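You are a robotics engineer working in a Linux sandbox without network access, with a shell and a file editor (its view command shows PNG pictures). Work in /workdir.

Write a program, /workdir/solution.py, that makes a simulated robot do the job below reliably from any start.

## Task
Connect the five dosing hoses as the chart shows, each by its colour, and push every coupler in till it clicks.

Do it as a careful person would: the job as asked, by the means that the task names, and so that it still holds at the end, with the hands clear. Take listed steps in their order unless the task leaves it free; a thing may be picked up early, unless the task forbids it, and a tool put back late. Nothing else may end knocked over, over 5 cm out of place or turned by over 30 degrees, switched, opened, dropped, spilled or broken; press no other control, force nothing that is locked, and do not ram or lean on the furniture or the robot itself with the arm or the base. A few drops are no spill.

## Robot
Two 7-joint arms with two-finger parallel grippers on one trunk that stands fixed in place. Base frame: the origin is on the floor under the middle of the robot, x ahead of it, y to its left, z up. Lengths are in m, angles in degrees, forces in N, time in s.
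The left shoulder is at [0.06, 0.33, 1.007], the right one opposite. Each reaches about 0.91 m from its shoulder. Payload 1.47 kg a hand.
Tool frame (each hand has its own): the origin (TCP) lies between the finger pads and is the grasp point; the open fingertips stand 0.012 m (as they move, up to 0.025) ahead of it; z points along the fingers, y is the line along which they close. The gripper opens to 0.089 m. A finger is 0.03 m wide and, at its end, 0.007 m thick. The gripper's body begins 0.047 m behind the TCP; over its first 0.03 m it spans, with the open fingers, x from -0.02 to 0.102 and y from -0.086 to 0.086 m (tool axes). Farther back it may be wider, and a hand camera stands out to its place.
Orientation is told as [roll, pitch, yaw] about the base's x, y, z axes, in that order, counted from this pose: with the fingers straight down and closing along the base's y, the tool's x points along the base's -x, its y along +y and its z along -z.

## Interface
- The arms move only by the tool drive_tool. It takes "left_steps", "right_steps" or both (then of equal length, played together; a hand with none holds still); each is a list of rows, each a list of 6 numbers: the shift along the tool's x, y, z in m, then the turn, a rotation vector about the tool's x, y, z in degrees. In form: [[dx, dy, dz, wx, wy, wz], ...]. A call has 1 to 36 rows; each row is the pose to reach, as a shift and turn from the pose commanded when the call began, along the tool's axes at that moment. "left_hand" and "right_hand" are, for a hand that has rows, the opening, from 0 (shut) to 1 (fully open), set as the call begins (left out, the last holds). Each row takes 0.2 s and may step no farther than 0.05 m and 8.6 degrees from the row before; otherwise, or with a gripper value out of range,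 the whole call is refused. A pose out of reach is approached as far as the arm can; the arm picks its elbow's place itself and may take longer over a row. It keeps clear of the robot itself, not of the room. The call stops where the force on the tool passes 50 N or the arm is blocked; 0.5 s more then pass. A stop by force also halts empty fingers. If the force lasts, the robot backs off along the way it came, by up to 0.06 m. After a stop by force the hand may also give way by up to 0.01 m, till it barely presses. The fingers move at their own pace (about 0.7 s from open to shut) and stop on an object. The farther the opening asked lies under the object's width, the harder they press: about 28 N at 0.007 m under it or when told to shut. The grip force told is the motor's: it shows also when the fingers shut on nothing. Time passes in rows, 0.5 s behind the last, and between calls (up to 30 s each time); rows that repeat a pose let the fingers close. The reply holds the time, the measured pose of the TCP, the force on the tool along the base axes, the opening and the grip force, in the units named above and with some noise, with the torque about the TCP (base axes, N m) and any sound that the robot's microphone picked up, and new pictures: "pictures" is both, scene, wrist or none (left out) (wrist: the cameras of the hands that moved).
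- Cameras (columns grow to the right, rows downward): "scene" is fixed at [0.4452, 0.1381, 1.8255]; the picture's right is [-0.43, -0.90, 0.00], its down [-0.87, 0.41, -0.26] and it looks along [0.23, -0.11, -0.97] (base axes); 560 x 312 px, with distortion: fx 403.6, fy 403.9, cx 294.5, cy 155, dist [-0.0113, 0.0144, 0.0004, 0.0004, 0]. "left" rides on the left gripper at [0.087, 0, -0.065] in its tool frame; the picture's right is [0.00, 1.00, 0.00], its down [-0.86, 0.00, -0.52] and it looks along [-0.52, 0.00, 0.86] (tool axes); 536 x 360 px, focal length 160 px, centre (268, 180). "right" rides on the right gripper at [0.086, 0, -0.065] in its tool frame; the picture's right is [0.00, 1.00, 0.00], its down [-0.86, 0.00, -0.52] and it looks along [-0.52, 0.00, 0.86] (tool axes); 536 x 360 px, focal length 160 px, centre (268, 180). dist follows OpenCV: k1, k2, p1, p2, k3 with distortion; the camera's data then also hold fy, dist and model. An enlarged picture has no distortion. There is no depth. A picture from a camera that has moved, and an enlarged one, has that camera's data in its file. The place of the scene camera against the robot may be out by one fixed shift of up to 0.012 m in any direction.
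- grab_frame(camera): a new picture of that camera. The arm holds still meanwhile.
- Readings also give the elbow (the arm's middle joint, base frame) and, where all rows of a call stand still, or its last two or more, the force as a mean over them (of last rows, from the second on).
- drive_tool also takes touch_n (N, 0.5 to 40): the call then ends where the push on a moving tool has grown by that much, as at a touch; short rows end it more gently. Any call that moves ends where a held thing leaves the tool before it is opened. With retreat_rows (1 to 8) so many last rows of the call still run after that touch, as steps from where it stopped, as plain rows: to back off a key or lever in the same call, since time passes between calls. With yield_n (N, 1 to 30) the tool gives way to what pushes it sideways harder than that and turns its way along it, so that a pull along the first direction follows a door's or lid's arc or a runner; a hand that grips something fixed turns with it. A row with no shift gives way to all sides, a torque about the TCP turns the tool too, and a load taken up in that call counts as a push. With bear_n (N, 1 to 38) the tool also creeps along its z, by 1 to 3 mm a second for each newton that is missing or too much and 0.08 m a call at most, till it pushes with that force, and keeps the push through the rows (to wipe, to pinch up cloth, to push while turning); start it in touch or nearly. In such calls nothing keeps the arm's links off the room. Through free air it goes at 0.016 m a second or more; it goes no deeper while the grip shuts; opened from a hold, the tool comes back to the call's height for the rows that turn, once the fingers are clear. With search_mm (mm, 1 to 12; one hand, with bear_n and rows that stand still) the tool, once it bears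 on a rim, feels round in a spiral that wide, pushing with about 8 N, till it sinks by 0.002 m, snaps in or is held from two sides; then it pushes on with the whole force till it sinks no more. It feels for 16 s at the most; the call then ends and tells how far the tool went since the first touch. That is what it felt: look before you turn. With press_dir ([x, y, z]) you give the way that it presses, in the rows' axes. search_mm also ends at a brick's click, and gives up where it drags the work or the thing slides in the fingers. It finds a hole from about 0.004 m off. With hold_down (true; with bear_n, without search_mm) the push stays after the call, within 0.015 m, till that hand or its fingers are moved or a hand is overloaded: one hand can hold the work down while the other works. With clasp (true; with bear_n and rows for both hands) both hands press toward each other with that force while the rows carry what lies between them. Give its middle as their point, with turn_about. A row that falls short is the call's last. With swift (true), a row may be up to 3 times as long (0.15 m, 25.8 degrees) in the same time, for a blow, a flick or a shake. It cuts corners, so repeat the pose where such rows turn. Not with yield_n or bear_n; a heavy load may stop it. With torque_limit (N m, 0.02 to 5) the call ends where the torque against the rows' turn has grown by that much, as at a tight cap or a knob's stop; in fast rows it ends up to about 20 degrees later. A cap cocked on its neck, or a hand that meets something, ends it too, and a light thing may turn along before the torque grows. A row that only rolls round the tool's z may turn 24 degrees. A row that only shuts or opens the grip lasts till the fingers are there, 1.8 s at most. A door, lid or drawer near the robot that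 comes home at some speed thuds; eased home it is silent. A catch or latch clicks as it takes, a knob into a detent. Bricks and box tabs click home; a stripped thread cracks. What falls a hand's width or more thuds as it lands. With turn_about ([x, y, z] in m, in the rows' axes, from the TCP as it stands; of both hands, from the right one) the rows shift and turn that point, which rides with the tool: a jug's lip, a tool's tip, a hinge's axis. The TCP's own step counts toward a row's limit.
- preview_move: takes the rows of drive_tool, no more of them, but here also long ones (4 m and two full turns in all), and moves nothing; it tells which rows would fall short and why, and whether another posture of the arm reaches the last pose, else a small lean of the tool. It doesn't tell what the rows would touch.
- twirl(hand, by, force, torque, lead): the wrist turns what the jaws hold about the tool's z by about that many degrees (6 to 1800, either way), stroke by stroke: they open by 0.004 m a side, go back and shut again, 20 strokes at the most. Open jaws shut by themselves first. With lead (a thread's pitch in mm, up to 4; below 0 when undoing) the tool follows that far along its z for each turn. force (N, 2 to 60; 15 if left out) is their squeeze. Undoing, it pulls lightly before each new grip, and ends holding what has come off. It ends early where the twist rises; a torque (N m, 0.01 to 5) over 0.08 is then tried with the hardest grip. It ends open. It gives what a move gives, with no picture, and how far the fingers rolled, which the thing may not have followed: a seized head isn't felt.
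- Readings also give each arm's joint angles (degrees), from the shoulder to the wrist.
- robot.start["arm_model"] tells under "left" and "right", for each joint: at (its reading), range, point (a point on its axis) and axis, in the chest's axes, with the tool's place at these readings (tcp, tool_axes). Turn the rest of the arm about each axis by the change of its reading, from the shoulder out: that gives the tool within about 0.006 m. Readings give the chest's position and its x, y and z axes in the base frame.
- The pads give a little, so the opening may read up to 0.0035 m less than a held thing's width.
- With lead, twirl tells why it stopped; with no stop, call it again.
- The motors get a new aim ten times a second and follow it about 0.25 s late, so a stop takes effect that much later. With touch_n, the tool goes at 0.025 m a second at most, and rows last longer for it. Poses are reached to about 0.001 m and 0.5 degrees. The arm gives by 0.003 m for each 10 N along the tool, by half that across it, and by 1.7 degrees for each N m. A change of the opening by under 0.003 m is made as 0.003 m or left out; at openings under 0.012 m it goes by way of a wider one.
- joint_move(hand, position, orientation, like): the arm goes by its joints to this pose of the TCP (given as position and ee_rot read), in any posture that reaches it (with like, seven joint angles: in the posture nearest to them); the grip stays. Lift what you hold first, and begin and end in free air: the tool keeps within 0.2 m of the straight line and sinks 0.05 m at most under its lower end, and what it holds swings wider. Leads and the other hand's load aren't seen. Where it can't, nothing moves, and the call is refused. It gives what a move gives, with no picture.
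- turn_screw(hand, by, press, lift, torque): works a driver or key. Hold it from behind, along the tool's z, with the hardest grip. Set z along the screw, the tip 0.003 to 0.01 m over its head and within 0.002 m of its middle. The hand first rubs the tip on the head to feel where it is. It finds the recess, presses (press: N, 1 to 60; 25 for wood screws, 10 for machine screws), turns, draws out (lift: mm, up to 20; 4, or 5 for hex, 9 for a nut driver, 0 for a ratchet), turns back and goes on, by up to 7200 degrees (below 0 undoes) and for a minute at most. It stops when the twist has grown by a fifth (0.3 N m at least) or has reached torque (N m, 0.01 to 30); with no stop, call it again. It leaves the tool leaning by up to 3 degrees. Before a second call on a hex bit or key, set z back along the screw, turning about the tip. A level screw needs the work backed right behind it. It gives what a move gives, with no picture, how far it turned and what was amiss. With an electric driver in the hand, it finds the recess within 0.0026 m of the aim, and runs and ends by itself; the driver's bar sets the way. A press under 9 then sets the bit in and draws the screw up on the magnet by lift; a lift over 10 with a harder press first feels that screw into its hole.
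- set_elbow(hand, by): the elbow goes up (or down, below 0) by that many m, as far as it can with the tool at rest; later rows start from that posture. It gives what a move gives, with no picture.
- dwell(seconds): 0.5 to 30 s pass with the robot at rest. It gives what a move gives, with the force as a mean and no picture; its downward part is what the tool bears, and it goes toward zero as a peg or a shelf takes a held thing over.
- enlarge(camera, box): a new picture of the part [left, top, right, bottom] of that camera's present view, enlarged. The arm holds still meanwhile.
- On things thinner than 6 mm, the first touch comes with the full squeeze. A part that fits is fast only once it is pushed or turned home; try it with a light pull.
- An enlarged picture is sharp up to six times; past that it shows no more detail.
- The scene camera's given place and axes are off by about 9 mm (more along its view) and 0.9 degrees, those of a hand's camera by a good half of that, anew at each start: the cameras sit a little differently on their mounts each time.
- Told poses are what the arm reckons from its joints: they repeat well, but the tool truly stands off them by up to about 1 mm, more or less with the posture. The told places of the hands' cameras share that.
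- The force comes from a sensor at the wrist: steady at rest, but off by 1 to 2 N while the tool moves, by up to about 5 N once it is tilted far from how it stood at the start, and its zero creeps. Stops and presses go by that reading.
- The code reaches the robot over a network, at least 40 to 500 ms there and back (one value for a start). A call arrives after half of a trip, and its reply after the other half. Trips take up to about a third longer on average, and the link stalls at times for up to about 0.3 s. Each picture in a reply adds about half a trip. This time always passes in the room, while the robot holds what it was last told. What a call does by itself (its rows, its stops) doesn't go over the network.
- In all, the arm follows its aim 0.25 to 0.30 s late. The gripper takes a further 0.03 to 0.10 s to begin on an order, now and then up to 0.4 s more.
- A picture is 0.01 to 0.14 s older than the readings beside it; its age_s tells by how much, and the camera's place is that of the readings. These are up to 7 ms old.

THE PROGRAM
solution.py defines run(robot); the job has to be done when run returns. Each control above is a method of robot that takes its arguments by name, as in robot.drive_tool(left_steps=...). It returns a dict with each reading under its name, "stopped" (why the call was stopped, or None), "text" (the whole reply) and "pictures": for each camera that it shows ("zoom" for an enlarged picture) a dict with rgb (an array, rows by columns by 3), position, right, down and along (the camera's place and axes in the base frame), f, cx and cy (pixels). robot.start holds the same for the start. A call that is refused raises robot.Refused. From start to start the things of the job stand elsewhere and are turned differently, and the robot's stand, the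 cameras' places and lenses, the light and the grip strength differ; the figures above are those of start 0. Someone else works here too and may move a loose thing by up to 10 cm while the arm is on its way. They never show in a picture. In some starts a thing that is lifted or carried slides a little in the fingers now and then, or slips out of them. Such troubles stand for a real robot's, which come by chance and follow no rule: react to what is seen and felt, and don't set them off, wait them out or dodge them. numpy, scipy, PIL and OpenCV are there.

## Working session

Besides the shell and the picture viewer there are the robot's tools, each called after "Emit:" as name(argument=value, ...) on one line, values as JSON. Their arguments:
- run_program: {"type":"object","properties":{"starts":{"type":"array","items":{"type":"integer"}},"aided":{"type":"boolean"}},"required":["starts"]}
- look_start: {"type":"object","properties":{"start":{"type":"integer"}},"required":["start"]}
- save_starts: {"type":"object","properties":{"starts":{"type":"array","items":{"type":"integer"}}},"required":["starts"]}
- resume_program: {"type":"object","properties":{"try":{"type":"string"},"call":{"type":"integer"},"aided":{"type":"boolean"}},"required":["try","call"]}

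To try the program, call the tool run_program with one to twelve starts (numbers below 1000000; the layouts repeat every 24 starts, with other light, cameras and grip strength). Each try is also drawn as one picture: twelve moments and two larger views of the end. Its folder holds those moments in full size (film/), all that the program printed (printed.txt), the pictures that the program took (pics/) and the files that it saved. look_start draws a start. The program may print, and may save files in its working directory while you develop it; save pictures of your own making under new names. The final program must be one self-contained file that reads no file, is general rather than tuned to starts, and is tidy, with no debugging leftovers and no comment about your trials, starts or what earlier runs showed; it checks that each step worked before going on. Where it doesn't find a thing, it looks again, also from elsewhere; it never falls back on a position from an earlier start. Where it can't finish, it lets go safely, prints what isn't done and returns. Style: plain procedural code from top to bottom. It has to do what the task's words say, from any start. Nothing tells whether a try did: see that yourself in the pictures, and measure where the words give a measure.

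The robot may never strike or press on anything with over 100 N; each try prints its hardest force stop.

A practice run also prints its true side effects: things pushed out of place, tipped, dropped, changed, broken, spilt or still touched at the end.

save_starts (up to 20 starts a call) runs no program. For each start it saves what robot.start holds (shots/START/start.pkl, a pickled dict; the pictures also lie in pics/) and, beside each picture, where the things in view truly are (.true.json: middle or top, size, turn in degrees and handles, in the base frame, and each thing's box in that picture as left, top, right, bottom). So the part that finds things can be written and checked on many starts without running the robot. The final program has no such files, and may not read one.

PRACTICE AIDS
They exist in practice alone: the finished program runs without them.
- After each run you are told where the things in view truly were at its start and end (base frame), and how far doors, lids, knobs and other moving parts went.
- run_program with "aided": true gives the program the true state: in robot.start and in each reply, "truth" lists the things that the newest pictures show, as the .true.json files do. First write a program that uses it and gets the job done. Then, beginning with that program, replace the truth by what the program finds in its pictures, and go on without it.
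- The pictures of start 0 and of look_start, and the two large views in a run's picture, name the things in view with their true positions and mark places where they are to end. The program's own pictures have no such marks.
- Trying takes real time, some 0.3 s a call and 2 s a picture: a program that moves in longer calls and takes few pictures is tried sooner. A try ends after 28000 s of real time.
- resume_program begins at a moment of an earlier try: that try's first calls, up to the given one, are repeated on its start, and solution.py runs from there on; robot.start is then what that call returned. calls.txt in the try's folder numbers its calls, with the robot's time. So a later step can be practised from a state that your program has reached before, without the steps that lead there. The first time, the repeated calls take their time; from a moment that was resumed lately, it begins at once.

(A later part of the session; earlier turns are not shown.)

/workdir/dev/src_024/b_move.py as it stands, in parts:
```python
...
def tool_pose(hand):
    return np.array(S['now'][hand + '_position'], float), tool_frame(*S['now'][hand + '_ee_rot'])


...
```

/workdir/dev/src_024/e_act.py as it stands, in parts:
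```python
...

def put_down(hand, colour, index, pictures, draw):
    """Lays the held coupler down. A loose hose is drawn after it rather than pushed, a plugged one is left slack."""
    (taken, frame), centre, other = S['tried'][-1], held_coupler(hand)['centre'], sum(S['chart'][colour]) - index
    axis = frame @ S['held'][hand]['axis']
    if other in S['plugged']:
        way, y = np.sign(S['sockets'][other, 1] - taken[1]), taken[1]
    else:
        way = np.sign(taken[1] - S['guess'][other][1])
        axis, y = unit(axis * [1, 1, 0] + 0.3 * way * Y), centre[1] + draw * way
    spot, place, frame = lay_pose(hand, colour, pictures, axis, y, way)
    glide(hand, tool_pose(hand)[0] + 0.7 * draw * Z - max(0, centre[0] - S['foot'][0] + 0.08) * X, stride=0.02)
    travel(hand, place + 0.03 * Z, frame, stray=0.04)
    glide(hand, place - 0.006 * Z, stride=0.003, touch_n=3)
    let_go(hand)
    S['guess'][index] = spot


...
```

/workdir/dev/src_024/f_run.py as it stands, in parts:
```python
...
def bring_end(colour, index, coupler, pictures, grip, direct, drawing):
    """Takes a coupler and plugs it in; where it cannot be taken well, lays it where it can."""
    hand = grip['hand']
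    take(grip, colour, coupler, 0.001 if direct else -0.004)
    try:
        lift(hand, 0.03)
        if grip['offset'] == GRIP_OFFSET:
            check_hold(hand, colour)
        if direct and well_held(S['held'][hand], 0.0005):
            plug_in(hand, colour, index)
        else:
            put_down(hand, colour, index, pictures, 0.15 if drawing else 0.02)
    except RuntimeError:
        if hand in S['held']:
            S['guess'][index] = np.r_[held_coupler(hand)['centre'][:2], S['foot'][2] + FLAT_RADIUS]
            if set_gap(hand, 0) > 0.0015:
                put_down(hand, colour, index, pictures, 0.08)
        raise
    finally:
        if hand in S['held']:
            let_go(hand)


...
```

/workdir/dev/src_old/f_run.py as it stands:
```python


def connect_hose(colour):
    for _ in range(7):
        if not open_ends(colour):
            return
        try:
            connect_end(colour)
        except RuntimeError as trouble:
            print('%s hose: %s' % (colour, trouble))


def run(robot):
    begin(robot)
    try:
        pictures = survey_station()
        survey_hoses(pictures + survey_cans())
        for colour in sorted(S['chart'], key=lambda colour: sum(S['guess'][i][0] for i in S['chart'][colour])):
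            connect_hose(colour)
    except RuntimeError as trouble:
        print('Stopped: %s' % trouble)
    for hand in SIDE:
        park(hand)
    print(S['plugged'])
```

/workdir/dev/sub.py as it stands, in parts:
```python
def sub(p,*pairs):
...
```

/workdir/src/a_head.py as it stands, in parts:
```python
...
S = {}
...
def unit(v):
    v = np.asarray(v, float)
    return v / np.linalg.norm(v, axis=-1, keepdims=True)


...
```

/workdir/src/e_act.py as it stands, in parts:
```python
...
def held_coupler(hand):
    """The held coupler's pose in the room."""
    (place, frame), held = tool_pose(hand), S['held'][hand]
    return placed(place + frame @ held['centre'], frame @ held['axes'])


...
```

```bash
cd /workdir && cat src/e_act.py
```

```text
# ---------------------------------------------------------------- taking a coupler

def crowding(points, pictures, colour):
    """For rows of points, how many lie on a hose or coupler of another colour in every picture."""
    others = [np.any([colour_mask(picture, hues) for other, hues in HUES.items() if other != colour], 0)
              for picture in pictures]
    hits = [sample(np.float32(mask), project(picture, points)) for mask, picture in zip(others, pictures)]
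    return np.min(hits, 0).sum(-1)


def grip_place(coupler, frames, depth):
    return coupler['centre'] - GRIP_OFFSET * coupler['axis'] - (FINGER_END - depth) * frames[..., 2]


def plan_grip(hand, coupler, pictures, colour, lean_costs):
    """This hand's best grip on a coupler or a place of a hose: tool axes, how far the fingertips pass it, a cost."""
    centre, axis = coupler['centre'], coupler['axis']
    sides = turn(axis, np.arange(0, 360, 5)) @ axes_along(axis)[:, 0]
    options = [(grip_frame(axis, side, lean), lean) for side in sides[sides[:, 2] > -0.25] for lean in lean_costs]
    frames, leans = (np.array(column) for column in zip(*options))
    depths, rooms = np.full(len(frames), np.nan), np.zeros(len(frames))
    for depth in np.arange(0.009, -0.0025, -0.001):
        todo = np.flatnonzero(np.isnan(depths))
        places = grip_place(coupler, frames[todo], depth)
        table, things = hand_clearance(places, frames[todo], PICK_GAP)
        things = np.minimum(things, hand_clearance(places - 0.03 * frames[todo, :, 2], frames[todo], PICK_GAP)[1])
        fits = (table > 0.0002) & (things > 0.002)
        depths[todo[fits]], rooms[todo[fits]] = depth, things[fits]
    if np.isnan(depths).all():
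        return dict(cost=np.inf)
    frames, leans, rooms, depths = (values[np.isfinite(depths)] for values in (frames, leans, rooms, depths))
    places = grip_place(coupler, frames, depths[:, None])
    joints, strain = inverse(hand, places, frames)
    strain = np.maximum(strain, inverse(hand, places - 0.05 * frames[:, :, 2], frames)[1])
    swept = lattice([-0.014, 0, 0.014], [-0.018, -0.012, 0.012, 0.018], [0.023, 0.018, 0.01, 0, -0.015, -0.03])
    in_way = crowding(places[:, None] + swept @ frames.transpose(0, 2, 1), pictures, colour)
    swing = np.array([swing_between(frame, grip_frame(-Z, -X, lean)) for frame, lean in zip(frames, leans)])
    costs = (strain + [lean_costs[lean] for lean in leans] + 2.5 * (1 - depths / 0.009) ** 2
             + np.clip(1 - rooms / 0.008, 0, 1) + np.sqrt(0.5 * in_way) + swing / 250
             + 0.5 * (np.abs(joints[:, 5]) < 12) + np.clip(1 - forearm_clearance(hand, joints) / 0.015, 0, None) * 6)
    for place, frame in S['tried']:
        costs += (np.linalg.norm(place - centre) < 0.01) * (angle_between(frames[:, :, 2], frame[:, 2]) < 10)
    best = costs.argmin()
    return dict(hand=hand, frame=frames[best], depth=depths[best], cost=costs[best])


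def best_grip(coupler, pictures, colour, lean_costs):
    grips = [plan_grip(hand, coupler, pictures, colour, leans) for hand, leans in lean_costs.items() if leans]
    return min(grips, key=lambda grip: grip['cost'], default=dict(cost=np.inf))


def seen_from(pose, coupler):
    place, frame = pose
    return placed(frame.T @ (coupler['centre'] - place), frame.T @ coupler['axes'])


def held_coupler(hand):
    """The held coupler's pose in the room."""
    (place, frame), held = tool_pose(hand), S['held'][hand]
    return placed(place + frame @ held['centre'], frame @ held['axes'])


def fit_held(picture, colour, coupler, frame):
    """The pose of a coupler between the fingers, where it may have slid or tipped."""
    def fit(start):
        return fit_edges([picture], colour, start, frame, [0.002, 0.0008, 0.002], [1.2, 4, 2])
    fits = [fit(placed(coupler['centre'], turn(frame[:, 1], tip) @ coupler['axes'])) for tip in (0, -9, 9)]
    fits.append(fit(max(fits, key=lambda fit: fit['edges'])))
    return max(fits, key=lambda fit: fit['edges'])


def check_hold(hand, colour):
    """Feels that the coupler is still between the fingers and sees how it sits there."""
    if not 0.013 < S['now'][hand + '_finger_gap'] < 0.0205:
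        raise RuntimeError('the %s coupler is not between the fingers' % colour)
    coupler, pose = held_coupler(hand), tool_pose(hand)
    coupler = fit_held(close_picture(hand, coupler['centre'], 4), colour, coupler, pose[1])
    if coupler['edges'] < 15 or coupler['match'] < 0.3:
        raise RuntimeError('the %s coupler does not sit in the fingers as it should' % colour)
    S['held'][hand] = seen_from(pose, coupler)


def fingers_short(held):
    """How far the fingers end short of the front of the hexagon."""
    return (held['centre'] - [-0.015, 0, FINGER_END]) @ held['axis'] + BODY_FRONT


def well_held(held, depth):
    """Whether the fingers pass the coupler's axis by that much and leave its nose free to go all the way in."""
    passed = (FINGER_END * Z - held['centre']) @ np.cross(Y, held['axis'])
    return passed > depth and 0.0005 < fingers_short(held) < 0.02 and -0.09 < held['axis'][2] < 0.65


def approach(grip, coupler):
    hand, frame = grip['hand'], grip['frame']
    S['tried'].append((coupler['centre'], frame))
    use(hand)
    if abs(S['now'][hand + '_finger_gap'] - PICK_GAP) > 0.002:
        set_gap(hand, PICK_GAP)
    travel(hand, grip_place(coupler, frame, grip['depth']) - 0.05 * frame[:, 2], frame)


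def shut_on(grip, coupler, least_depth, least_gap):
    """Feels the open fingers forward to both sides of a coupler or a hose, and shuts them."""
    hand, frame = grip['hand'], grip['frame']
    ready, place = tool_pose(hand)[0], grip_place(coupler, frame, grip['depth'])
    glide(hand, place - 0.022 * frame[:, 2], frame)
    glide(hand, place + 0.002 * frame[:, 2], frame, stride=0.003, touch_n=3)
    if grip['depth'] + (tool_pose(hand)[0] - place) @ frame[:, 2] < least_depth:
        glide(hand, ready)
        raise RuntimeError('the fingers met something beside it')
    if not least_gap < set_gap(hand, 0) < 0.0205:
        let_go(hand)
        raise RuntimeError('the fingers missed it')


def take(grip, colour, coupler, least_depth):
    """Takes a coupler by its hexagon, after a last look at it."""
    hand = grip['hand']
    approach(grip, coupler)
    picture = close_picture(hand, coupler['centre'], 3)
    coupler = settled(fit_edges([picture], colour, coupler, np.eye(3), [0.001, 0.001, 0.0005], [1, 1, 1]))
    if certainty(coupler) < 1.15:
        raise RuntimeError('the %s coupler no longer lies where it was' % colour)
    shut_on(grip, coupler, least_depth, 0.014)
    S['held'][hand] = seen_from(tool_pose(hand), coupler)
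    S['held'][hand]['centre'][1] = 0


def lift(hand, height):
    if glide(hand, tool_pose(hand)[0] + height * Z, stride=0.004, touch_n=20)['stopped']:
        raise RuntimeError('the coupler did not come up with the fingers')


def let_go(hand):
    set_gap(hand, RELEASE_GAP)
    S['held'].pop(hand, None)
    place, frame = tool_pose(hand)
    glide(hand, place - 0.04 * frame[:, 2] + 0.005 * Z, stride=0.02)


def lay_pose(hand, colour, pictures, axis, y, way):
    """A clear spot of the table's front at or beyond that y, and the tool's pose to leave the coupler there."""
    held, (low, high) = S['held'][hand], S['foot'][1] + LAYING_RANGE
    rest, y = S['foot'][2] + FLAT_RADIUS + (NOSE_END - FLAT_RADIUS) * abs(axis[2]), np.clip(y, low, high)
    spots = np.array([[S['foot'][0] - back, along, rest] for back in np.arange(0.075, 0.17, 0.005)
                      for along in np.unique(np.clip(y + way * np.arange(-0.04, 0.121, 0.02), low, high))])
    from_above = np.tile(grip_frame(axis, Z - 0.1 * X, 5), (len(spots), 1, 1))
    next_places = grip_place(dict(centre=spots, axis=axis), from_above, 0.005)
    next_room = hand_clearance(next_places, from_above, PICK_GAP)[1]
    around = lattice(np.arange(-0.024, 0.025, 0.004), np.arange(-0.024, 0.025, 0.004), [S['foot'][2] + 0.004 - rest])
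    spot_costs = (np.abs(spots[:, 1] - y) / 0.05 + np.sqrt(crowding(spots[:, None] + around, pictures, colour))
                  + np.clip(1 - next_room / 0.008, 0, None) * 2)
    order = np.argsort(spot_costs)[:60]
    spots, spot_costs, options = spots[order], spot_costs[order], []
    for frame in turn(axis, np.arange(-90, 91, 10)) @ holding_frame(held, axis, 0.01 * X - Z):
        places, frames = spots - frame @ held['centre'], np.tile(frame, (len(spots), 1, 1))
        raised = np.clip(0.028 - headroom(places, frames), 0, None)
        places[:, 2] += raised
        joints, strain = inverse(hand, places, frames)
        room = np.minimum(hand_clearance(places, frames, RELEASE_GAP)[1], forearm_clearance(hand, joints))
        costs = (spot_costs + strain + np.clip(1 - room / 0.008, 0, None) + 50 * (room < 0.002) + 60 * raised
                 + 2 * abs(frame[2, 1]) + swing_between(tool_pose(hand)[1], frame) / 100)
        options.append((costs.min(), spots[costs.argmin()], places[costs.argmin()], frame))
    return min(options, key=lambda option: option[0])[1:]


def put_down(hand, colour, index, pictures, draw, unsure=False):
    """Lays the held coupler down. A loose hose is drawn after it rather than pushed, a plugged one is left slack."""
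    (taken, frame), centre, other = S['tried'][-1], held_coupler(hand)['centre'], sum(S['chart'][colour]) - index
    axis = frame @ S['held'][hand]['axis']
    if other in S['plugged']:
        way, y = np.sign(S['sockets'][other, 1] - taken[1]), taken[1]
    else:
        way = np.sign(taken[1] - S['guess'][other][1])
        axis, y = unit(axis * [1, 1, 0] + 0.3 * way * Y), centre[1] + draw * way
        if unsure and S.get('B'):
            axis = unit(held_coupler(hand)['axis'] - 1.2 * tool_pose(hand)[1][:, 2] * [1, 1, 0])
    spot, place, frame = lay_pose(hand, colour, pictures, axis, y, way)
    glide(hand, tool_pose(hand)[0] + (0.02 if unsure and S.get('B') else 0.7 * draw) * Z - max(0, centre[0] - S['foot'][0] + 0.08) * X, stride=0.02)
    travel(hand, place + 0.03 * Z, frame, stray=0.04)
    glide(hand, place - 0.006 * Z, stride=0.003, touch_n=3)
    let_go(hand)
    S['guess'][index] = spot


def grip_on_bow(colour, start, guess):
    """A grip on a hose far from its plugged end, at a place not yet tried, and that place."""
    middle = np.array([S['foot'][0], (start[1] + guess[1]) / 2, S['foot'][2] + 0.12])
    pictures = look_at(handier(middle), middle, BOW_VIEWS)[0]
    for place in hose_places(pictures, colour, start):
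        fresh = all(np.linalg.norm(place['centre'] - tried) > 0.015 for tried, _ in S['tried'])
        if fresh and 0.08 < np.linalg.norm(place['centre'] - start) < S['length'][colour]:
            grip = best_grip(place, pictures, colour, dict.fromkeys(SIDE, ANY_LEAN))
            if grip['cost'] < 2.5:
                return grip, place
    raise RuntimeError('no place to take the hose by was found')


def draw_out(colour, index):
    """Takes a half plugged hose by its bow, lifts the free end from where it is wedged or hidden, lays it in front."""
    start, length = S['sockets'][sum(S['chart'][colour]) - index] + 0.04 * Z, S['length'][colour]
    grip, place = grip_on_bow(colour, start, S['guess'][index])
    hand, span, way = grip['hand'], np.linalg.norm(place['centre'] - start), unit(place['centre'] - start)
    spot = S['foot'] + [-0.12, np.clip(start[1] - S['foot'][1] + np.copysign(0.75 * length, way[1]), *LAYING_RANGE), 0]
    swing = Rot.align_vectors([unit((spot - start) * [1, 1, 0])], [unit(way * [1, 1, 0])])[0].as_matrix()
    raised, lowered = 0.9 * span * unit(way + 0.6 * Z), span * unit(spot + (length - span) / 2 * Z - start)
    approach(grip, place)
    shut_on(grip, place, 0.003, 0.0015)
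    frame, behind = grip['frame'], tool_pose(hand)[0] - place['centre']
    raised, lowered = raised + behind, lowered + swing @ behind
    lowered[2] += max(0, 0.03 - headroom((start + lowered)[None], (swing @ frame)[None])[0])
    S['guess'][index] = spot
    try:
        for offset, axes in (raised, frame), (swing @ raised, swing @ frame), (lowered, swing @ frame):
            if glide(hand, start + offset, axes, stride=0.005, touch_n=6)['stopped']:
                break
    finally:
        let_go(hand)


# ---------------------------------------------------------------- plugging it in

def plug_frame(hand, socket, held):
    """Tool axes that set a held coupler upright in a socket, from the front where the arm has room, and their cost."""
    headings = np.arange(-45, 46, 5.0)
    frames = turn(Z, headings) @ holding_frame(held, -Z, X)
    places = socket + BODY_FRONT * Z - frames @ held['centre']
    joints, strain = inverse(hand, places, frames)
    room = np.min(hand_clearance(places + 0.012 * Z, frames, RELEASE_GAP), 0)
    costs = (strain + 0.4 * (headings / 45) ** 2 + np.clip(1 - room / 0.015, 0, None) * 3
             + np.clip(1 - forearm_clearance(hand, joints) / 0.03, 0, None) ** 2 * 8)
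    return frames[costs.argmin()], costs.min()


def plugging_leans(hand, coupler, socket):
    """Leans of the fingers with which this hand could plug the coupler in, and what each costs.

    A coupler that its hose holds up tips back between the fingers as it is lifted."""
    tip = 5 if coupler['axis'][2] < -0.2 else 0
    costs = {}
    for lean in (3 + tip, 10, 16, 22, 28):
        axis = turn(Y, lean - tip) @ -X
        cost = plug_frame(hand, socket, dict(centre=GRIP_OFFSET * axis + 0.018 * Z, axis=axis))[1]
        if cost < 4:
            costs[lean] = cost + abs(lean - tip - 10) / 30
    return costs


def carry(hand, index, upright, slant):
    """Takes the held coupler low along the front of the station, sets it nearly upright, and stops short of its socket.

    It slants toward its hose and toward the front, so that a free end swings out over the open table."""
    socket, held, start, now = S['sockets'][index], S['held'][hand], held_coupler(hand), tool_pose(hand)
    side = np.sign(start['centre'][1] - socket[1] - 0.2 * start['axis'][1])
    slanted = turn(unit([0.87 * np.sign(start['axis'][1]), -0.5, 0]), slant) @ upright
    height = NOSE_END + (0.022 if index < len(CAN_HUES) else 0.012)
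    options = [(socket + [-back, aside * side, height], frame, 15 * (back - 0.05) + 0.8 * (aside < 0) + extra)
               for aside in (0.06, -0.06) for back in (0.05, 0.07) for frame, extra in ((slanted, 0), (upright, 1.5))]
    stops, frames, costs = (np.array(column) for column in zip(*options))
    joints, strain = inverse(hand, stops - frames @ held['centre'], frames)
    best = (costs + strain + np.clip(1 - arm_clearance(hand, joints, PICK_GAP) / 0.015, 0, None) * 3).argmin()
    stop, frame = stops[best], frames[best]
    lane = np.array([np.clip(start['centre'][0], socket[0] - 0.13, socket[0] - 0.07), *stop[1:]])
    frames = np.array([between(now, (now[0], frame), share)[1] for share in (0.65, 0.5, 0.35, 0.8)])
    places = lane - frames @ held['centre']
    best = (inverse(hand, places, frames)[1] + [0, 0.2, 0.4, 0.4]).argmin()
    travel(hand, places[best], frames[best], stray=0.03)
    travel(hand, stop - frame @ held['centre'], frame, stray=0.02)
    if np.linalg.norm(S['now'][hand + '_ft_force']) > 12:
        raise RuntimeError('the hose is caught')


def sight_socket(hand, index):
    """The socket's place as seen from where the hand waits; None if its can has been moved, which is noted."""
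    known, on_can = S['sockets'][index], index < len(CAN_HUES)
    picture = close_picture(hand, known, 2.5)
    ways = unit(rays(picture, socket_pixels(picture, known[2], known[:2] - 0.02, known[:2] + 0.02)[:, :2]))
    spots = picture['position'] + ways * (ways @ (known - picture['position']))[:, None]
    misses = np.linalg.norm(spots - known, axis=1)
    if np.any(misses < (0.004 if on_can else 0.008)):
        return spots[misses.argmin()]
    spot = can_socket(wide_picture(hand), index) if on_can else None
    if spot is None or np.linalg.norm(spot - known) < 0.004:
        return known.copy()
    S['sockets'][index] = spot
    return None


def set_nose(hand, socket):
    """Brings the nose to the socket along the camera's line of sight, the one way in which its place is least sure.

    Returns the upward force that the wrist read just before the touch."""
    held = S['held'][hand]
    frame, tip = plug_frame(hand, socket, held)[0], held['centre'] + NOSE_END * held['axis']
    picture, pose = S['lens'][hand]
    sight = frame @ (tip - pose[1].T @ (picture['position'] - pose[0]))
    place, way = socket - frame @ tip, sight / -sight[2]
    glide(hand, place - 0.009 * way, frame, stride=0.02)
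    idle = S['now'][hand + '_ft_force'][2]
    glide(hand, place + 0.003 * way, frame, stride=0.0015, touch_n=2.5)
    return idle


def clicked(reply):
    return any(line.startswith('heard') and ('snap' in line or 'click' in line) for line in reply['text'].split('\n'))


def push(hand, force, stride):
    """Pushes straight down till that force is reached; true if the coupler was heard to click."""
    return clicked(glide(hand, tool_pose(hand)[0] - 35 * stride * Z, stride=stride, touch_n=force))


def nose_depth(hand, socket):
    return socket[2] + NOSE_END - held_coupler(hand)['centre'][2]


def find_hole(hand, socket, width):
    """Lets the nose down into the socket, feeling round for it if the nose stands on the rim; true if it clicked."""
    rim = max(nose_depth(hand, socket), 0)
    heard = push(hand, 7, 0.0015)
    if nose_depth(hand, socket) > rim + 0.0018:
        return heard
    return clicked(note(S['robot'].drive_tool(**{hand + '_steps': [[0.0] * 6] * 3}, bear_n=10, search_mm=width,
                                              press_dir=(tool_pose(hand)[1].T @ -Z).tolist())))


def grip_higher(hand, socket):
    """Opens the fingers, so that a coupler that binds rights itself, and makes good what they have slid down it."""
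    set_gap(hand, 0.022)
    glide(hand, tool_pose(hand)[0] + max(0.003, nose_depth(hand, socket) - 0.011) * Z)
    if set_gap(hand, 0) < 0.013:
        raise RuntimeError('the coupler has fallen out of the socket')


def press_home(hand, socket, heard):
    """Pushes a coupler whose nose is in the socket till it has clicked and is seated; true if it clicked."""
    if not heard and nose_depth(hand, socket) < 0.003:
        return False
    if push(hand, 25, 0.0015) or heard:
        return True
    for _ in range(2):
        if nose_depth(hand, socket) < 0.007 or np.linalg.norm((held_coupler(hand)['centre'] - socket)[:2]) > 0.006:
            return False
        grip_higher(hand, socket)
        if push(hand, 32, 0.0015):
            grip_higher(hand, socket)
            push(hand, 25, 0.0015)
            return True
    return False


def holds(hand, idle):
    """Tries the coupler with a light pull, unless the hand pulls on it already."""
    start, pull = tool_pose(hand)[0], max(0.0, idle - S['now'][hand + '_ft_force'][2])
    if pull > 2.5:
        return True
    reply = glide(hand, start + 0.02 * Z, stride=0.001, touch_n=4 - pull)
    return bool(reply['stopped']) and tool_pose(hand)[0][2] - start[2] < 0.003


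def plug_in(hand, colour, index):
    for _ in range(3):
        frame, cost = plug_frame(hand, S['sockets'][index], S['held'][hand])
        if cost > 6:
            raise RuntimeError('the %s arm has no room at the socket with this grip' % hand)
        carry(hand, index, frame, 12 if len(open_sockets(colour)) == 2 else 0)
        socket = sight_socket(hand, index)
        if socket is not None:
            break
    else:
        raise RuntimeError('the can does not stay in its place')
    for width in (5, 7, 10):
        check_hold(hand, colour)
        if not well_held(S['held'][hand], -0.002):
            raise RuntimeError('the %s coupler has slid in the fingers' % colour)
        idle = set_nose(hand, socket)
        if press_home(hand, socket, find_hole(hand, socket, width)) and holds(hand, idle):
            S['plugged'][index] = colour
            S['sockets'][index, :2] = (socket[:2] + held_coupler(hand)['centre'][:2]) / 2
            return let_go(hand)
        lift(hand, max(0.002, nose_depth(hand, socket) + 0.012))
    raise RuntimeError('the %s coupler did not click in' % colour)
```

```bash
cd /workdir && cat src/f_run.py
```

```text
# ---------------------------------------------------------------- the job

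def open_sockets(colour):
    return [index for index in S['chart'][colour] if index not in S['plugged']]


def first_socket(colour):
    """The socket to begin with: the one for which the rest of the hose is drawn after, not pushed ahead."""
    def cost(index, other, side):
        rest = S['sockets'][index, 1] + side * 0.78 * S['length'][colour]
        low, high = S['foot'][1] + TABLE[:, 1]
        shove, overhang = max(0, side * (rest - S['guess'][other][1])), max(0, low + 0.05 - rest, rest - high + 0.05)
        return shove + 3 * overhang + 0.8 * max(0, S['guess'][index][0] - S['foot'][0] + 0.11)

    left, right = S['chart'][colour]
    return left if cost(left, right, -1) < cost(right, left, 1) else right


def choose_grip(colour, index, coupler, pictures, drawing):
    """A grip, and whether it serves to plug the coupler in. Each try at the same place is made in another way."""
    tries_here = sum(np.linalg.norm(place - coupler['centre']) < 0.006 for place in S['found']) % 3
    S['found'].append(coupler['centre'])
    if tries_here == 0 and not drawing:
        leans = {hand: plugging_leans(hand, coupler, S['sockets'][index]) for hand in SIDE}
        grip = best_grip(coupler, pictures, colour, leans)
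        if grip['cost'] < 6 and grip['depth'] > 0.0015:
            return grip, True
    grip = best_grip(coupler, pictures, colour, dict.fromkeys(SIDE, ANY_LEAN))
    if tries_here == 2 or grip['cost'] > 9:
        raise RuntimeError('the fingers have no room at the %s coupler' % colour)
    return grip, False


def bring_end(colour, index, coupler, pictures, grip, direct, drawing):
    """Takes a coupler and plugs it in; where it cannot be taken well, lays it where it can."""
    hand = grip['hand']
    take(grip, colour, coupler, 0.001 if direct else -0.004)
    try:
        lift(hand, 0.03)
        check_hold(hand, colour)
        if direct and well_held(S['held'][hand], 0.0005):
            plug_in(hand, colour, index)
        else:
            put_down(hand, colour, index, pictures, 0.15 if drawing else 0.02)
    except RuntimeError:
        if hand in S['held']:
            S['guess'][index] = below = np.r_[held_coupler(hand)['centre'][:2], S['foot'][2] + FLAT_RADIUS]
            empty = set_gap(hand, 0) < 0.0015
            put_down(hand, colour, index, pictures, 0.08, True)   # even then, as the hose may hang over a finger
            if empty:
                S['guess'][index] = below
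        raise
    finally:
        if hand in S['held']:
            let_go(hand)


def next_end(colour):
    """The socket whose coupler is to be taken, and whether that is to draw the other one out of a tight place."""
    free, stuck, S['stuck'] = open_sockets(colour), S['stuck'], None
    if len(free) == 1:
        if stuck in free:
            draw_out(colour, stuck)
        return free[0], False
    return (sum(free) - stuck, True) if stuck in free else (first_socket(colour), False)


def connect_end(colour):
    """One try at the next end of a hose."""
    pair, (index, drawing) = S['chart'][colour], next_end(colour)
    if index < len(CAN_HUES):
        survey_cans([index])
    S['stuck'] = index
    coupler, pictures = locate_end(colour, index)
    elsewhere = np.linalg.norm(coupler['centre'] - S['guess'][index]) > 0.12
    if elsewhere and len(open_sockets(colour)) == 2 and abs(coupler['axis'][1]) > 0.5:
        S['stuck'] = index = pair[int(coupler['axis'][1] < 0)]
    socket, other = S['sockets'][index], sum(pair) - index
    S['guess'][index] = coupler['centre']
    grip, direct = choose_grip(colour, index, coupler, pictures, drawing)
    S['stuck'] = None
    bring_end(colour, index, coupler, pictures, grip, direct, drawing)
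    if index in S['plugged']:
        way = unit((S['guess'][other] - socket) * [1, 1, 0])
        S['guess'][other] = np.r_[(socket + 0.8 * S['length'][colour] * way)[:2], S['foot'][2] + 0.02]
    elif drawing:
        S['guess'][other] = S['guess'][other] + S['guess'][index] - coupler['centre']


def connect_hose(colour):
    for _ in range(9):
        if not open_sockets(colour):
            return
        try:
            connect_end(colour)
        except (RuntimeError, S['robot'].Refused) as trouble:
            print('%s hose: %s' % (colour, trouble))


def hose_order():
    """First the hose whose sockets lie closest together, as its free end swings over the others; then back to front."""
    colours = sorted(S['chart'], key=lambda colour: -sum(S['guess'][index][0] for index in S['chart'][colour]))
    first = min(colours, key=lambda colour: np.ptp(S['sockets'][S['chart'][colour], 1]))
    return sorted(colours, key=lambda colour: colour != first)


def begin(robot):
    S.clear()
    S.update(robot=robot, now=dict(robot.start), arm_model=robot.start['arm_model'], plugged={}, cast={}, lens={},
             chest=np.array(robot.start['chest position']), sockets=np.full((10, 3), np.nan), held={}, guess={},
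             length={}, tried=[], found=[], stuck=None, chart=None, mount={hand: np.zeros(6) for hand in SIDE})


def run(robot):
    begin(robot)
    try:
        pictures = survey_station()
        survey_hoses(pictures + survey_cans(range(len(CAN_HUES))))
        order = hose_order()
        for _ in range(3):
            for colour in order:
                connect_hose(colour)
            inspect_sockets()
            if len(S['plugged']) == len(S['sockets']):
                break
    except (RuntimeError, robot.Refused) as trouble:
        print('Stopped: %s' % trouble)
    for hand in SIDE:
        try:
            park(hand)
        except (RuntimeError, robot.Refused) as trouble:
            print('The %s hand was not drawn back: %s' % (hand, trouble))
    undone = [colour for colour in HUES if not S['chart'] or open_sockets(colour)]
    print('Not fully connected: %s.' % ', '.join(undone) if undone else 'All five hoses are connected.')
```

```bash
cd /workdir && python3 - <<'E'
import sys; sys.path.insert(0,'dev')
from sub import sub
sub('src/e_act.py',
 ("def put_down(hand, colour, index, pictures, draw, unsure=False):","def put_down(hand, colour, index, pictures, draw):"),
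 ("""        if unsure and S.get('B'):
            axis = unit(held_coupler(hand)['axis'] - 1.2 * tool_pose(hand)[1][:, 2] * [1, 1, 0])
""",""),
 ("(0.02 if unsure and S.get('B') else 0.7 * draw) * Z","0.7 * draw * Z"))
sub('src/f_run.py',("put_down(hand, colour, index, pictures, 0.08, True)","put_down(hand, colour, index, pictures, 0.08)"))
E
awk 'length>120' src/*.py; diff -r dev/src_024 src | head -300; dev/mk.sh dev/hook.py
```

```text
diff -r dev/src_024/a_head.py src/a_head.py
26a27
> LAYING_RANGE = TABLE[:, 1] + [0.04, -0.07]
46c47
< # Pairs of places to look from: back, aside and up from the point looked at, and the pitch of the tool.
---
> # Places to look from: back, aside and up from the point looked at, and the pitch of the tool.
48a50
> BOW_VIEWS = (0.2, 0.08, 0.06, 76), (0.16, -0.08, 0.18, 48), (0.07, 0.05, 0.26, 28)
53c55
< HOSE_OFFSETS = 0.045, 0.06, 0.075   # and this far where it is taken by its hose
---
> ANY_LEAN = {lean: abs(lean) / 30 for lean in range(-30, 41, 10)}   # leans of the fingers, and what each costs
diff -r dev/src_024/c_see.py src/c_see.py
432a433,448
> 
> 
> def hose_places(pictures, colour, start):
>     """Places where every picture shows a thin line of this colour, with its way from a start; the farthest first."""
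>     points = S['foot'] + lattice(*(np.arange(low, high, 0.004) for low, high in ((-0.2, 0.13), (-0.1, 0.95), (0, 0.3))))
>     for picture in pictures:
>         lines = cv2.morphologyEx(colour_mask(picture, HUES[colour]).astype(np.uint8), cv2.MORPH_TOPHAT, np.ones((9, 9)))
>         points = points[sample(lines, project(picture, points)) > 0.3]
>     points, places = points[box_distance(points, fixture_boxes()) > 0.004], []
>     for point in points:
>         near = points[np.linalg.norm(points - point, axis=1) < 0.02]
>         if len(near) > 8 and all(np.linalg.norm(point - place['centre']) > 0.02 for place in places):
>             _, spreads, (way, _, _) = np.linalg.svd(near - near.mean(0), full_matrices=False)
>             if spreads[0] > max(2.5 * spreads[1], 0.009 * np.sqrt(len(near))):
>                 places.append(placed(near.mean(0), axes_along(way * np.copysign(1, way @ (point - start)))))
>     return sorted(places, key=lambda place: -np.linalg.norm(place['centre'] - start))
diff -r dev/src_024/e_act.py src/e_act.py
13,14c13,14
< def grip_place(coupler, frames, depth, offset):
<     return coupler['centre'] - offset * coupler['axis'] - (FINGER_END - depth) * frames[..., 2]
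---
> def grip_place(coupler, frames, depth):
>     return coupler['centre'] - GRIP_OFFSET * coupler['axis'] - (FINGER_END - depth) * frames[..., 2]
17,18c17,18
< def plan_grip(hand, coupler, pictures, colour, lean_costs, offset):
<     """The best grip that far behind a coupler's middle: tool axes, how far the fingertips pass its axis, a cost."""
---
> def plan_grip(hand, coupler, pictures, colour, lean_costs):
>     """This hand's best grip on a coupler or a place of a hose: tool axes, how far the fingertips pass it, a cost."""
24c24
<     for depth in np.arange(0.009, -0.0025 if offset == GRIP_OFFSET else 0.0065, -0.001):
---
>     for depth in np.arange(0.009, -0.0025, -0.001):
26c26
<         places = grip_place(coupler, frames[todo], depth, offset)
---
>         places = grip_place(coupler, frames[todo], depth)
34c34
<     places = grip_place(coupler, frames, depths[:, None], offset)
---
>     places = grip_place(coupler, frames, depths[:, None])
46c46,51
<     return dict(hand=hand, frame=frames[best], depth=depths[best], offset=offset, cost=costs[best])
---
>     return dict(hand=hand, frame=frames[best], depth=depths[best], cost=costs[best])
> 
> 
> def best_grip(coupler, pictures, colour, lean_costs):
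>     grips = [plan_grip(hand, coupler, pictures, colour, leans) for hand, leans in lean_costs.items() if leans]
>     return min(grips, key=lambda grip: grip['cost'], default=dict(cost=np.inf))
91,92c96
< def take(grip, colour, coupler, least_depth):
<     """Shuts the fingers on the hexagon of a coupler, or on the hose behind it."""
---
> def approach(grip, coupler):
98,104c102,108
<     ready = grip_place(coupler, frame, grip['depth'], grip['offset']) - 0.05 * frame[:, 2]
<     travel(hand, ready, frame)
<     picture = close_picture(hand, coupler['centre'], 3)
<     again = settled(fit_edges([picture], colour, coupler, np.eye(3), [0.001, 0.001, 0.0005], [1, 1, 1]))
<     if certainty(again) < 1.15:
<         raise RuntimeError('the %s coupler no longer lies where it was' % colour)
<     place = grip_place(again, frame, grip['depth'], grip['offset'])
---
>     travel(hand, grip_place(coupler, frame, grip['depth']) - 0.05 * frame[:, 2], frame)
> 
> 
> def shut_on(grip, coupler, least_depth, least_gap):
>     """Feels the open fingers forward to both sides of a coupler or a hose, and shuts them."""
>     hand, frame = grip['hand'], grip['frame']
>     ready, place = tool_pose(hand)[0], grip_place(coupler, frame, grip['depth'])
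109,110c113,114
<         raise RuntimeError('the fingers met something beside the %s coupler' % colour)
<     if not (0.014 if grip['offset'] == GRIP_OFFSET else 0.0015) < set_gap(hand, 0) < 0.0205:
---
>         raise RuntimeError('the fingers met something beside it')
>     if not least_gap < set_gap(hand, 0) < 0.0205:
112,113c116,128
<         raise RuntimeError('the fingers missed the %s coupler' % colour)
<     S['held'][hand] = seen_from(tool_pose(hand), again)
---
>         raise RuntimeError('the fingers missed it')
> 
> 
> def take(grip, colour, coupler, least_depth):
>     """Takes a coupler by its hexagon, after a last look at it."""
>     hand = grip['hand']
>     approach(grip, coupler)
>     picture = close_picture(hand, coupler['centre'], 3)
>     coupler = settled(fit_edges([picture], colour, coupler, np.eye(3), [0.001, 0.001, 0.0005], [1, 1, 1]))
>     if certainty(coupler) < 1.15:
>         raise RuntimeError('the %s coupler no longer lies where it was' % colour)
>     shut_on(grip, coupler, least_depth, 0.014)
>     S['held'][hand] = seen_from(tool_pose(hand), coupler)
131c146
<     held, (low, high) = S['held'][hand], S['foot'][1] + TABLE[:, 1] + [0.04, -0.07]
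---
>     held, (low, high) = S['held'][hand], S['foot'][1] + LAYING_RANGE
136c151
<     next_places = grip_place(dict(centre=spots, axis=axis), from_above, 0.005, GRIP_OFFSET)
---
>     next_places = grip_place(dict(centre=spots, axis=axis), from_above, 0.005)
169a185,219
> 
> 
> def grip_on_bow(colour, start, guess):
>     """A grip on a hose far from its plugged end, at a place not yet tried, and that place."""
>     middle = np.array([S['foot'][0], (start[1] + guess[1]) / 2, S['foot'][2] + 0.12])
>     pictures = look_at(handier(middle), middle, BOW_VIEWS)[0]
>     for place in hose_places(pictures, colour, start):
>         fresh = all(np.linalg.norm(place['centre'] - tried) > 0.015 for tried, _ in S['tried'])
>         if fresh and 0.08 < np.linalg.norm(place['centre'] - start) < S['length'][colour]:
>             grip = best_grip(place, pictures, colour, dict.fromkeys(SIDE, ANY_LEAN))
>             if grip['cost'] < 2.5:
>                 return grip, place
>     raise RuntimeError('no place to take the hose by was found')
> 
> 
> def draw_out(colour, index):
>     """Takes a half plugged hose by its bow, lifts the free end from where it is wedged or hidden, lays it in front."""
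>     start, length = S['sockets'][sum(S['chart'][colour]) - index] + 0.04 * Z, S['length'][colour]
>     grip, place = grip_on_bow(colour, start, S['guess'][index])
>     hand, span, way = grip['hand'], np.linalg.norm(place['centre'] - start), unit(place['centre'] - start)
>     spot = S['foot'] + [-0.12, np.clip(start[1] - S['foot'][1] + np.copysign(0.75 * length, way[1]), *LAYING_RANGE), 0]
>     swing = Rot.align_vectors([unit((spot - start) * [1, 1, 0])], [unit(way * [1, 1, 0])])[0].as_matrix()
>     raised, lowered = 0.9 * span * unit(way + 0.6 * Z), span * unit(spot + (length - span) / 2 * Z - start)
>     approach(grip, place)
>     shut_on(grip, place, 0.003, 0.0015)
>     frame, behind = grip['frame'], tool_pose(hand)[0] - place['centre']
>     raised, lowered = raised + behind, lowered + swing @ behind
>     lowered[2] += max(0, 0.03 - headroom((start + lowered)[None], (swing @ frame)[None])[0])
>     S['guess'][index] = spot
>     try:
>         for offset, axes in (raised, frame), (swing @ raised, swing @ frame), (lowered, swing @ frame):
>             if glide(hand, start + offset, axes, stride=0.005, touch_n=6)['stopped']:
>                 break
>     finally:
>         let_go(hand)
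diff -r dev/src_024/f_run.py src/f_run.py
21,26d20
< def best_grip(coupler, pictures, colour, lean_costs, offsets=(GRIP_OFFSET,)):
<     grips = [plan_grip(hand, coupler, pictures, colour, leans, offset)
<              for hand, leans in lean_costs.items() if leans for offset in offsets]
<     return min(grips, key=lambda grip: grip['cost'] + 30 * grip.get('offset', 0), default=dict(cost=np.inf))
< 
< 
36,41c30,33
<     any_lean = dict.fromkeys(SIDE, {lean: abs(lean) / 30 for lean in range(-30, 41, 10)})
<     for offsets in ((GRIP_OFFSET,), HOSE_OFFSETS) if tries_here < 2 else (HOSE_OFFSETS,):
<         grip = best_grip(coupler, pictures, colour, any_lean, offsets)
<         if grip['cost'] < 9:
<             return grip, False
<     raise RuntimeError('the fingers have no room at the %s coupler' % colour)
---
>     grip = best_grip(coupler, pictures, colour, dict.fromkeys(SIDE, ANY_LEAN))
>     if tries_here == 2 or grip['cost'] > 9:
>         raise RuntimeError('the fingers have no room at the %s coupler' % colour)
>     return grip, False
50,51c42
<         if grip['offset'] == GRIP_OFFSET:
<             check_hold(hand, colour)
---
>         check_hold(hand, colour)
58,60c49,53
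<             S['guess'][index] = np.r_[held_coupler(hand)['centre'][:2], S['foot'][2] + FLAT_RADIUS]
<             if set_gap(hand, 0) > 0.0015:
<                 put_down(hand, colour, index, pictures, 0.08)
---
>             S['guess'][index] = below = np.r_[held_coupler(hand)['centre'][:2], S['foot'][2] + FLAT_RADIUS]
>             empty = set_gap(hand, 0) < 0.0015
>             put_down(hand, colour, index, pictures, 0.08)   # even then, as the hose may hang over a finger
>             if empty:
>                 S['guess'][index] = below
68,77c61,67
<     """The socket whose coupler is to be taken, and whether that is to draw the other one out of a tight place.
< 
<     For that a coupler is pulled out again, though not from a can, which might tip."""
<     stuck, free = S['stuck'], open_sockets(colour)
<     other = sum(S['chart'][colour]) - stuck if stuck in free else None
<     if other in S['plugged'] and other >= len(CAN_HUES):
<         strike_off(other)
<     if other is not None and other not in S['plugged']:
<         return other, True
<     return (free[0] if len(free) == 1 else first_socket(colour)), False
---
>     """The socket whose coupler is to be taken, and whether that is to draw the other one out of a tight place."""
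>     free, stuck, S['stuck'] = open_sockets(colour), S['stuck'], None
>     if len(free) == 1:
>         if stuck in free:
>             draw_out(colour, stuck)
>         return free[0], False
>     return (sum(free) - stuck, True) if stuck in free else (first_socket(colour), False)
```

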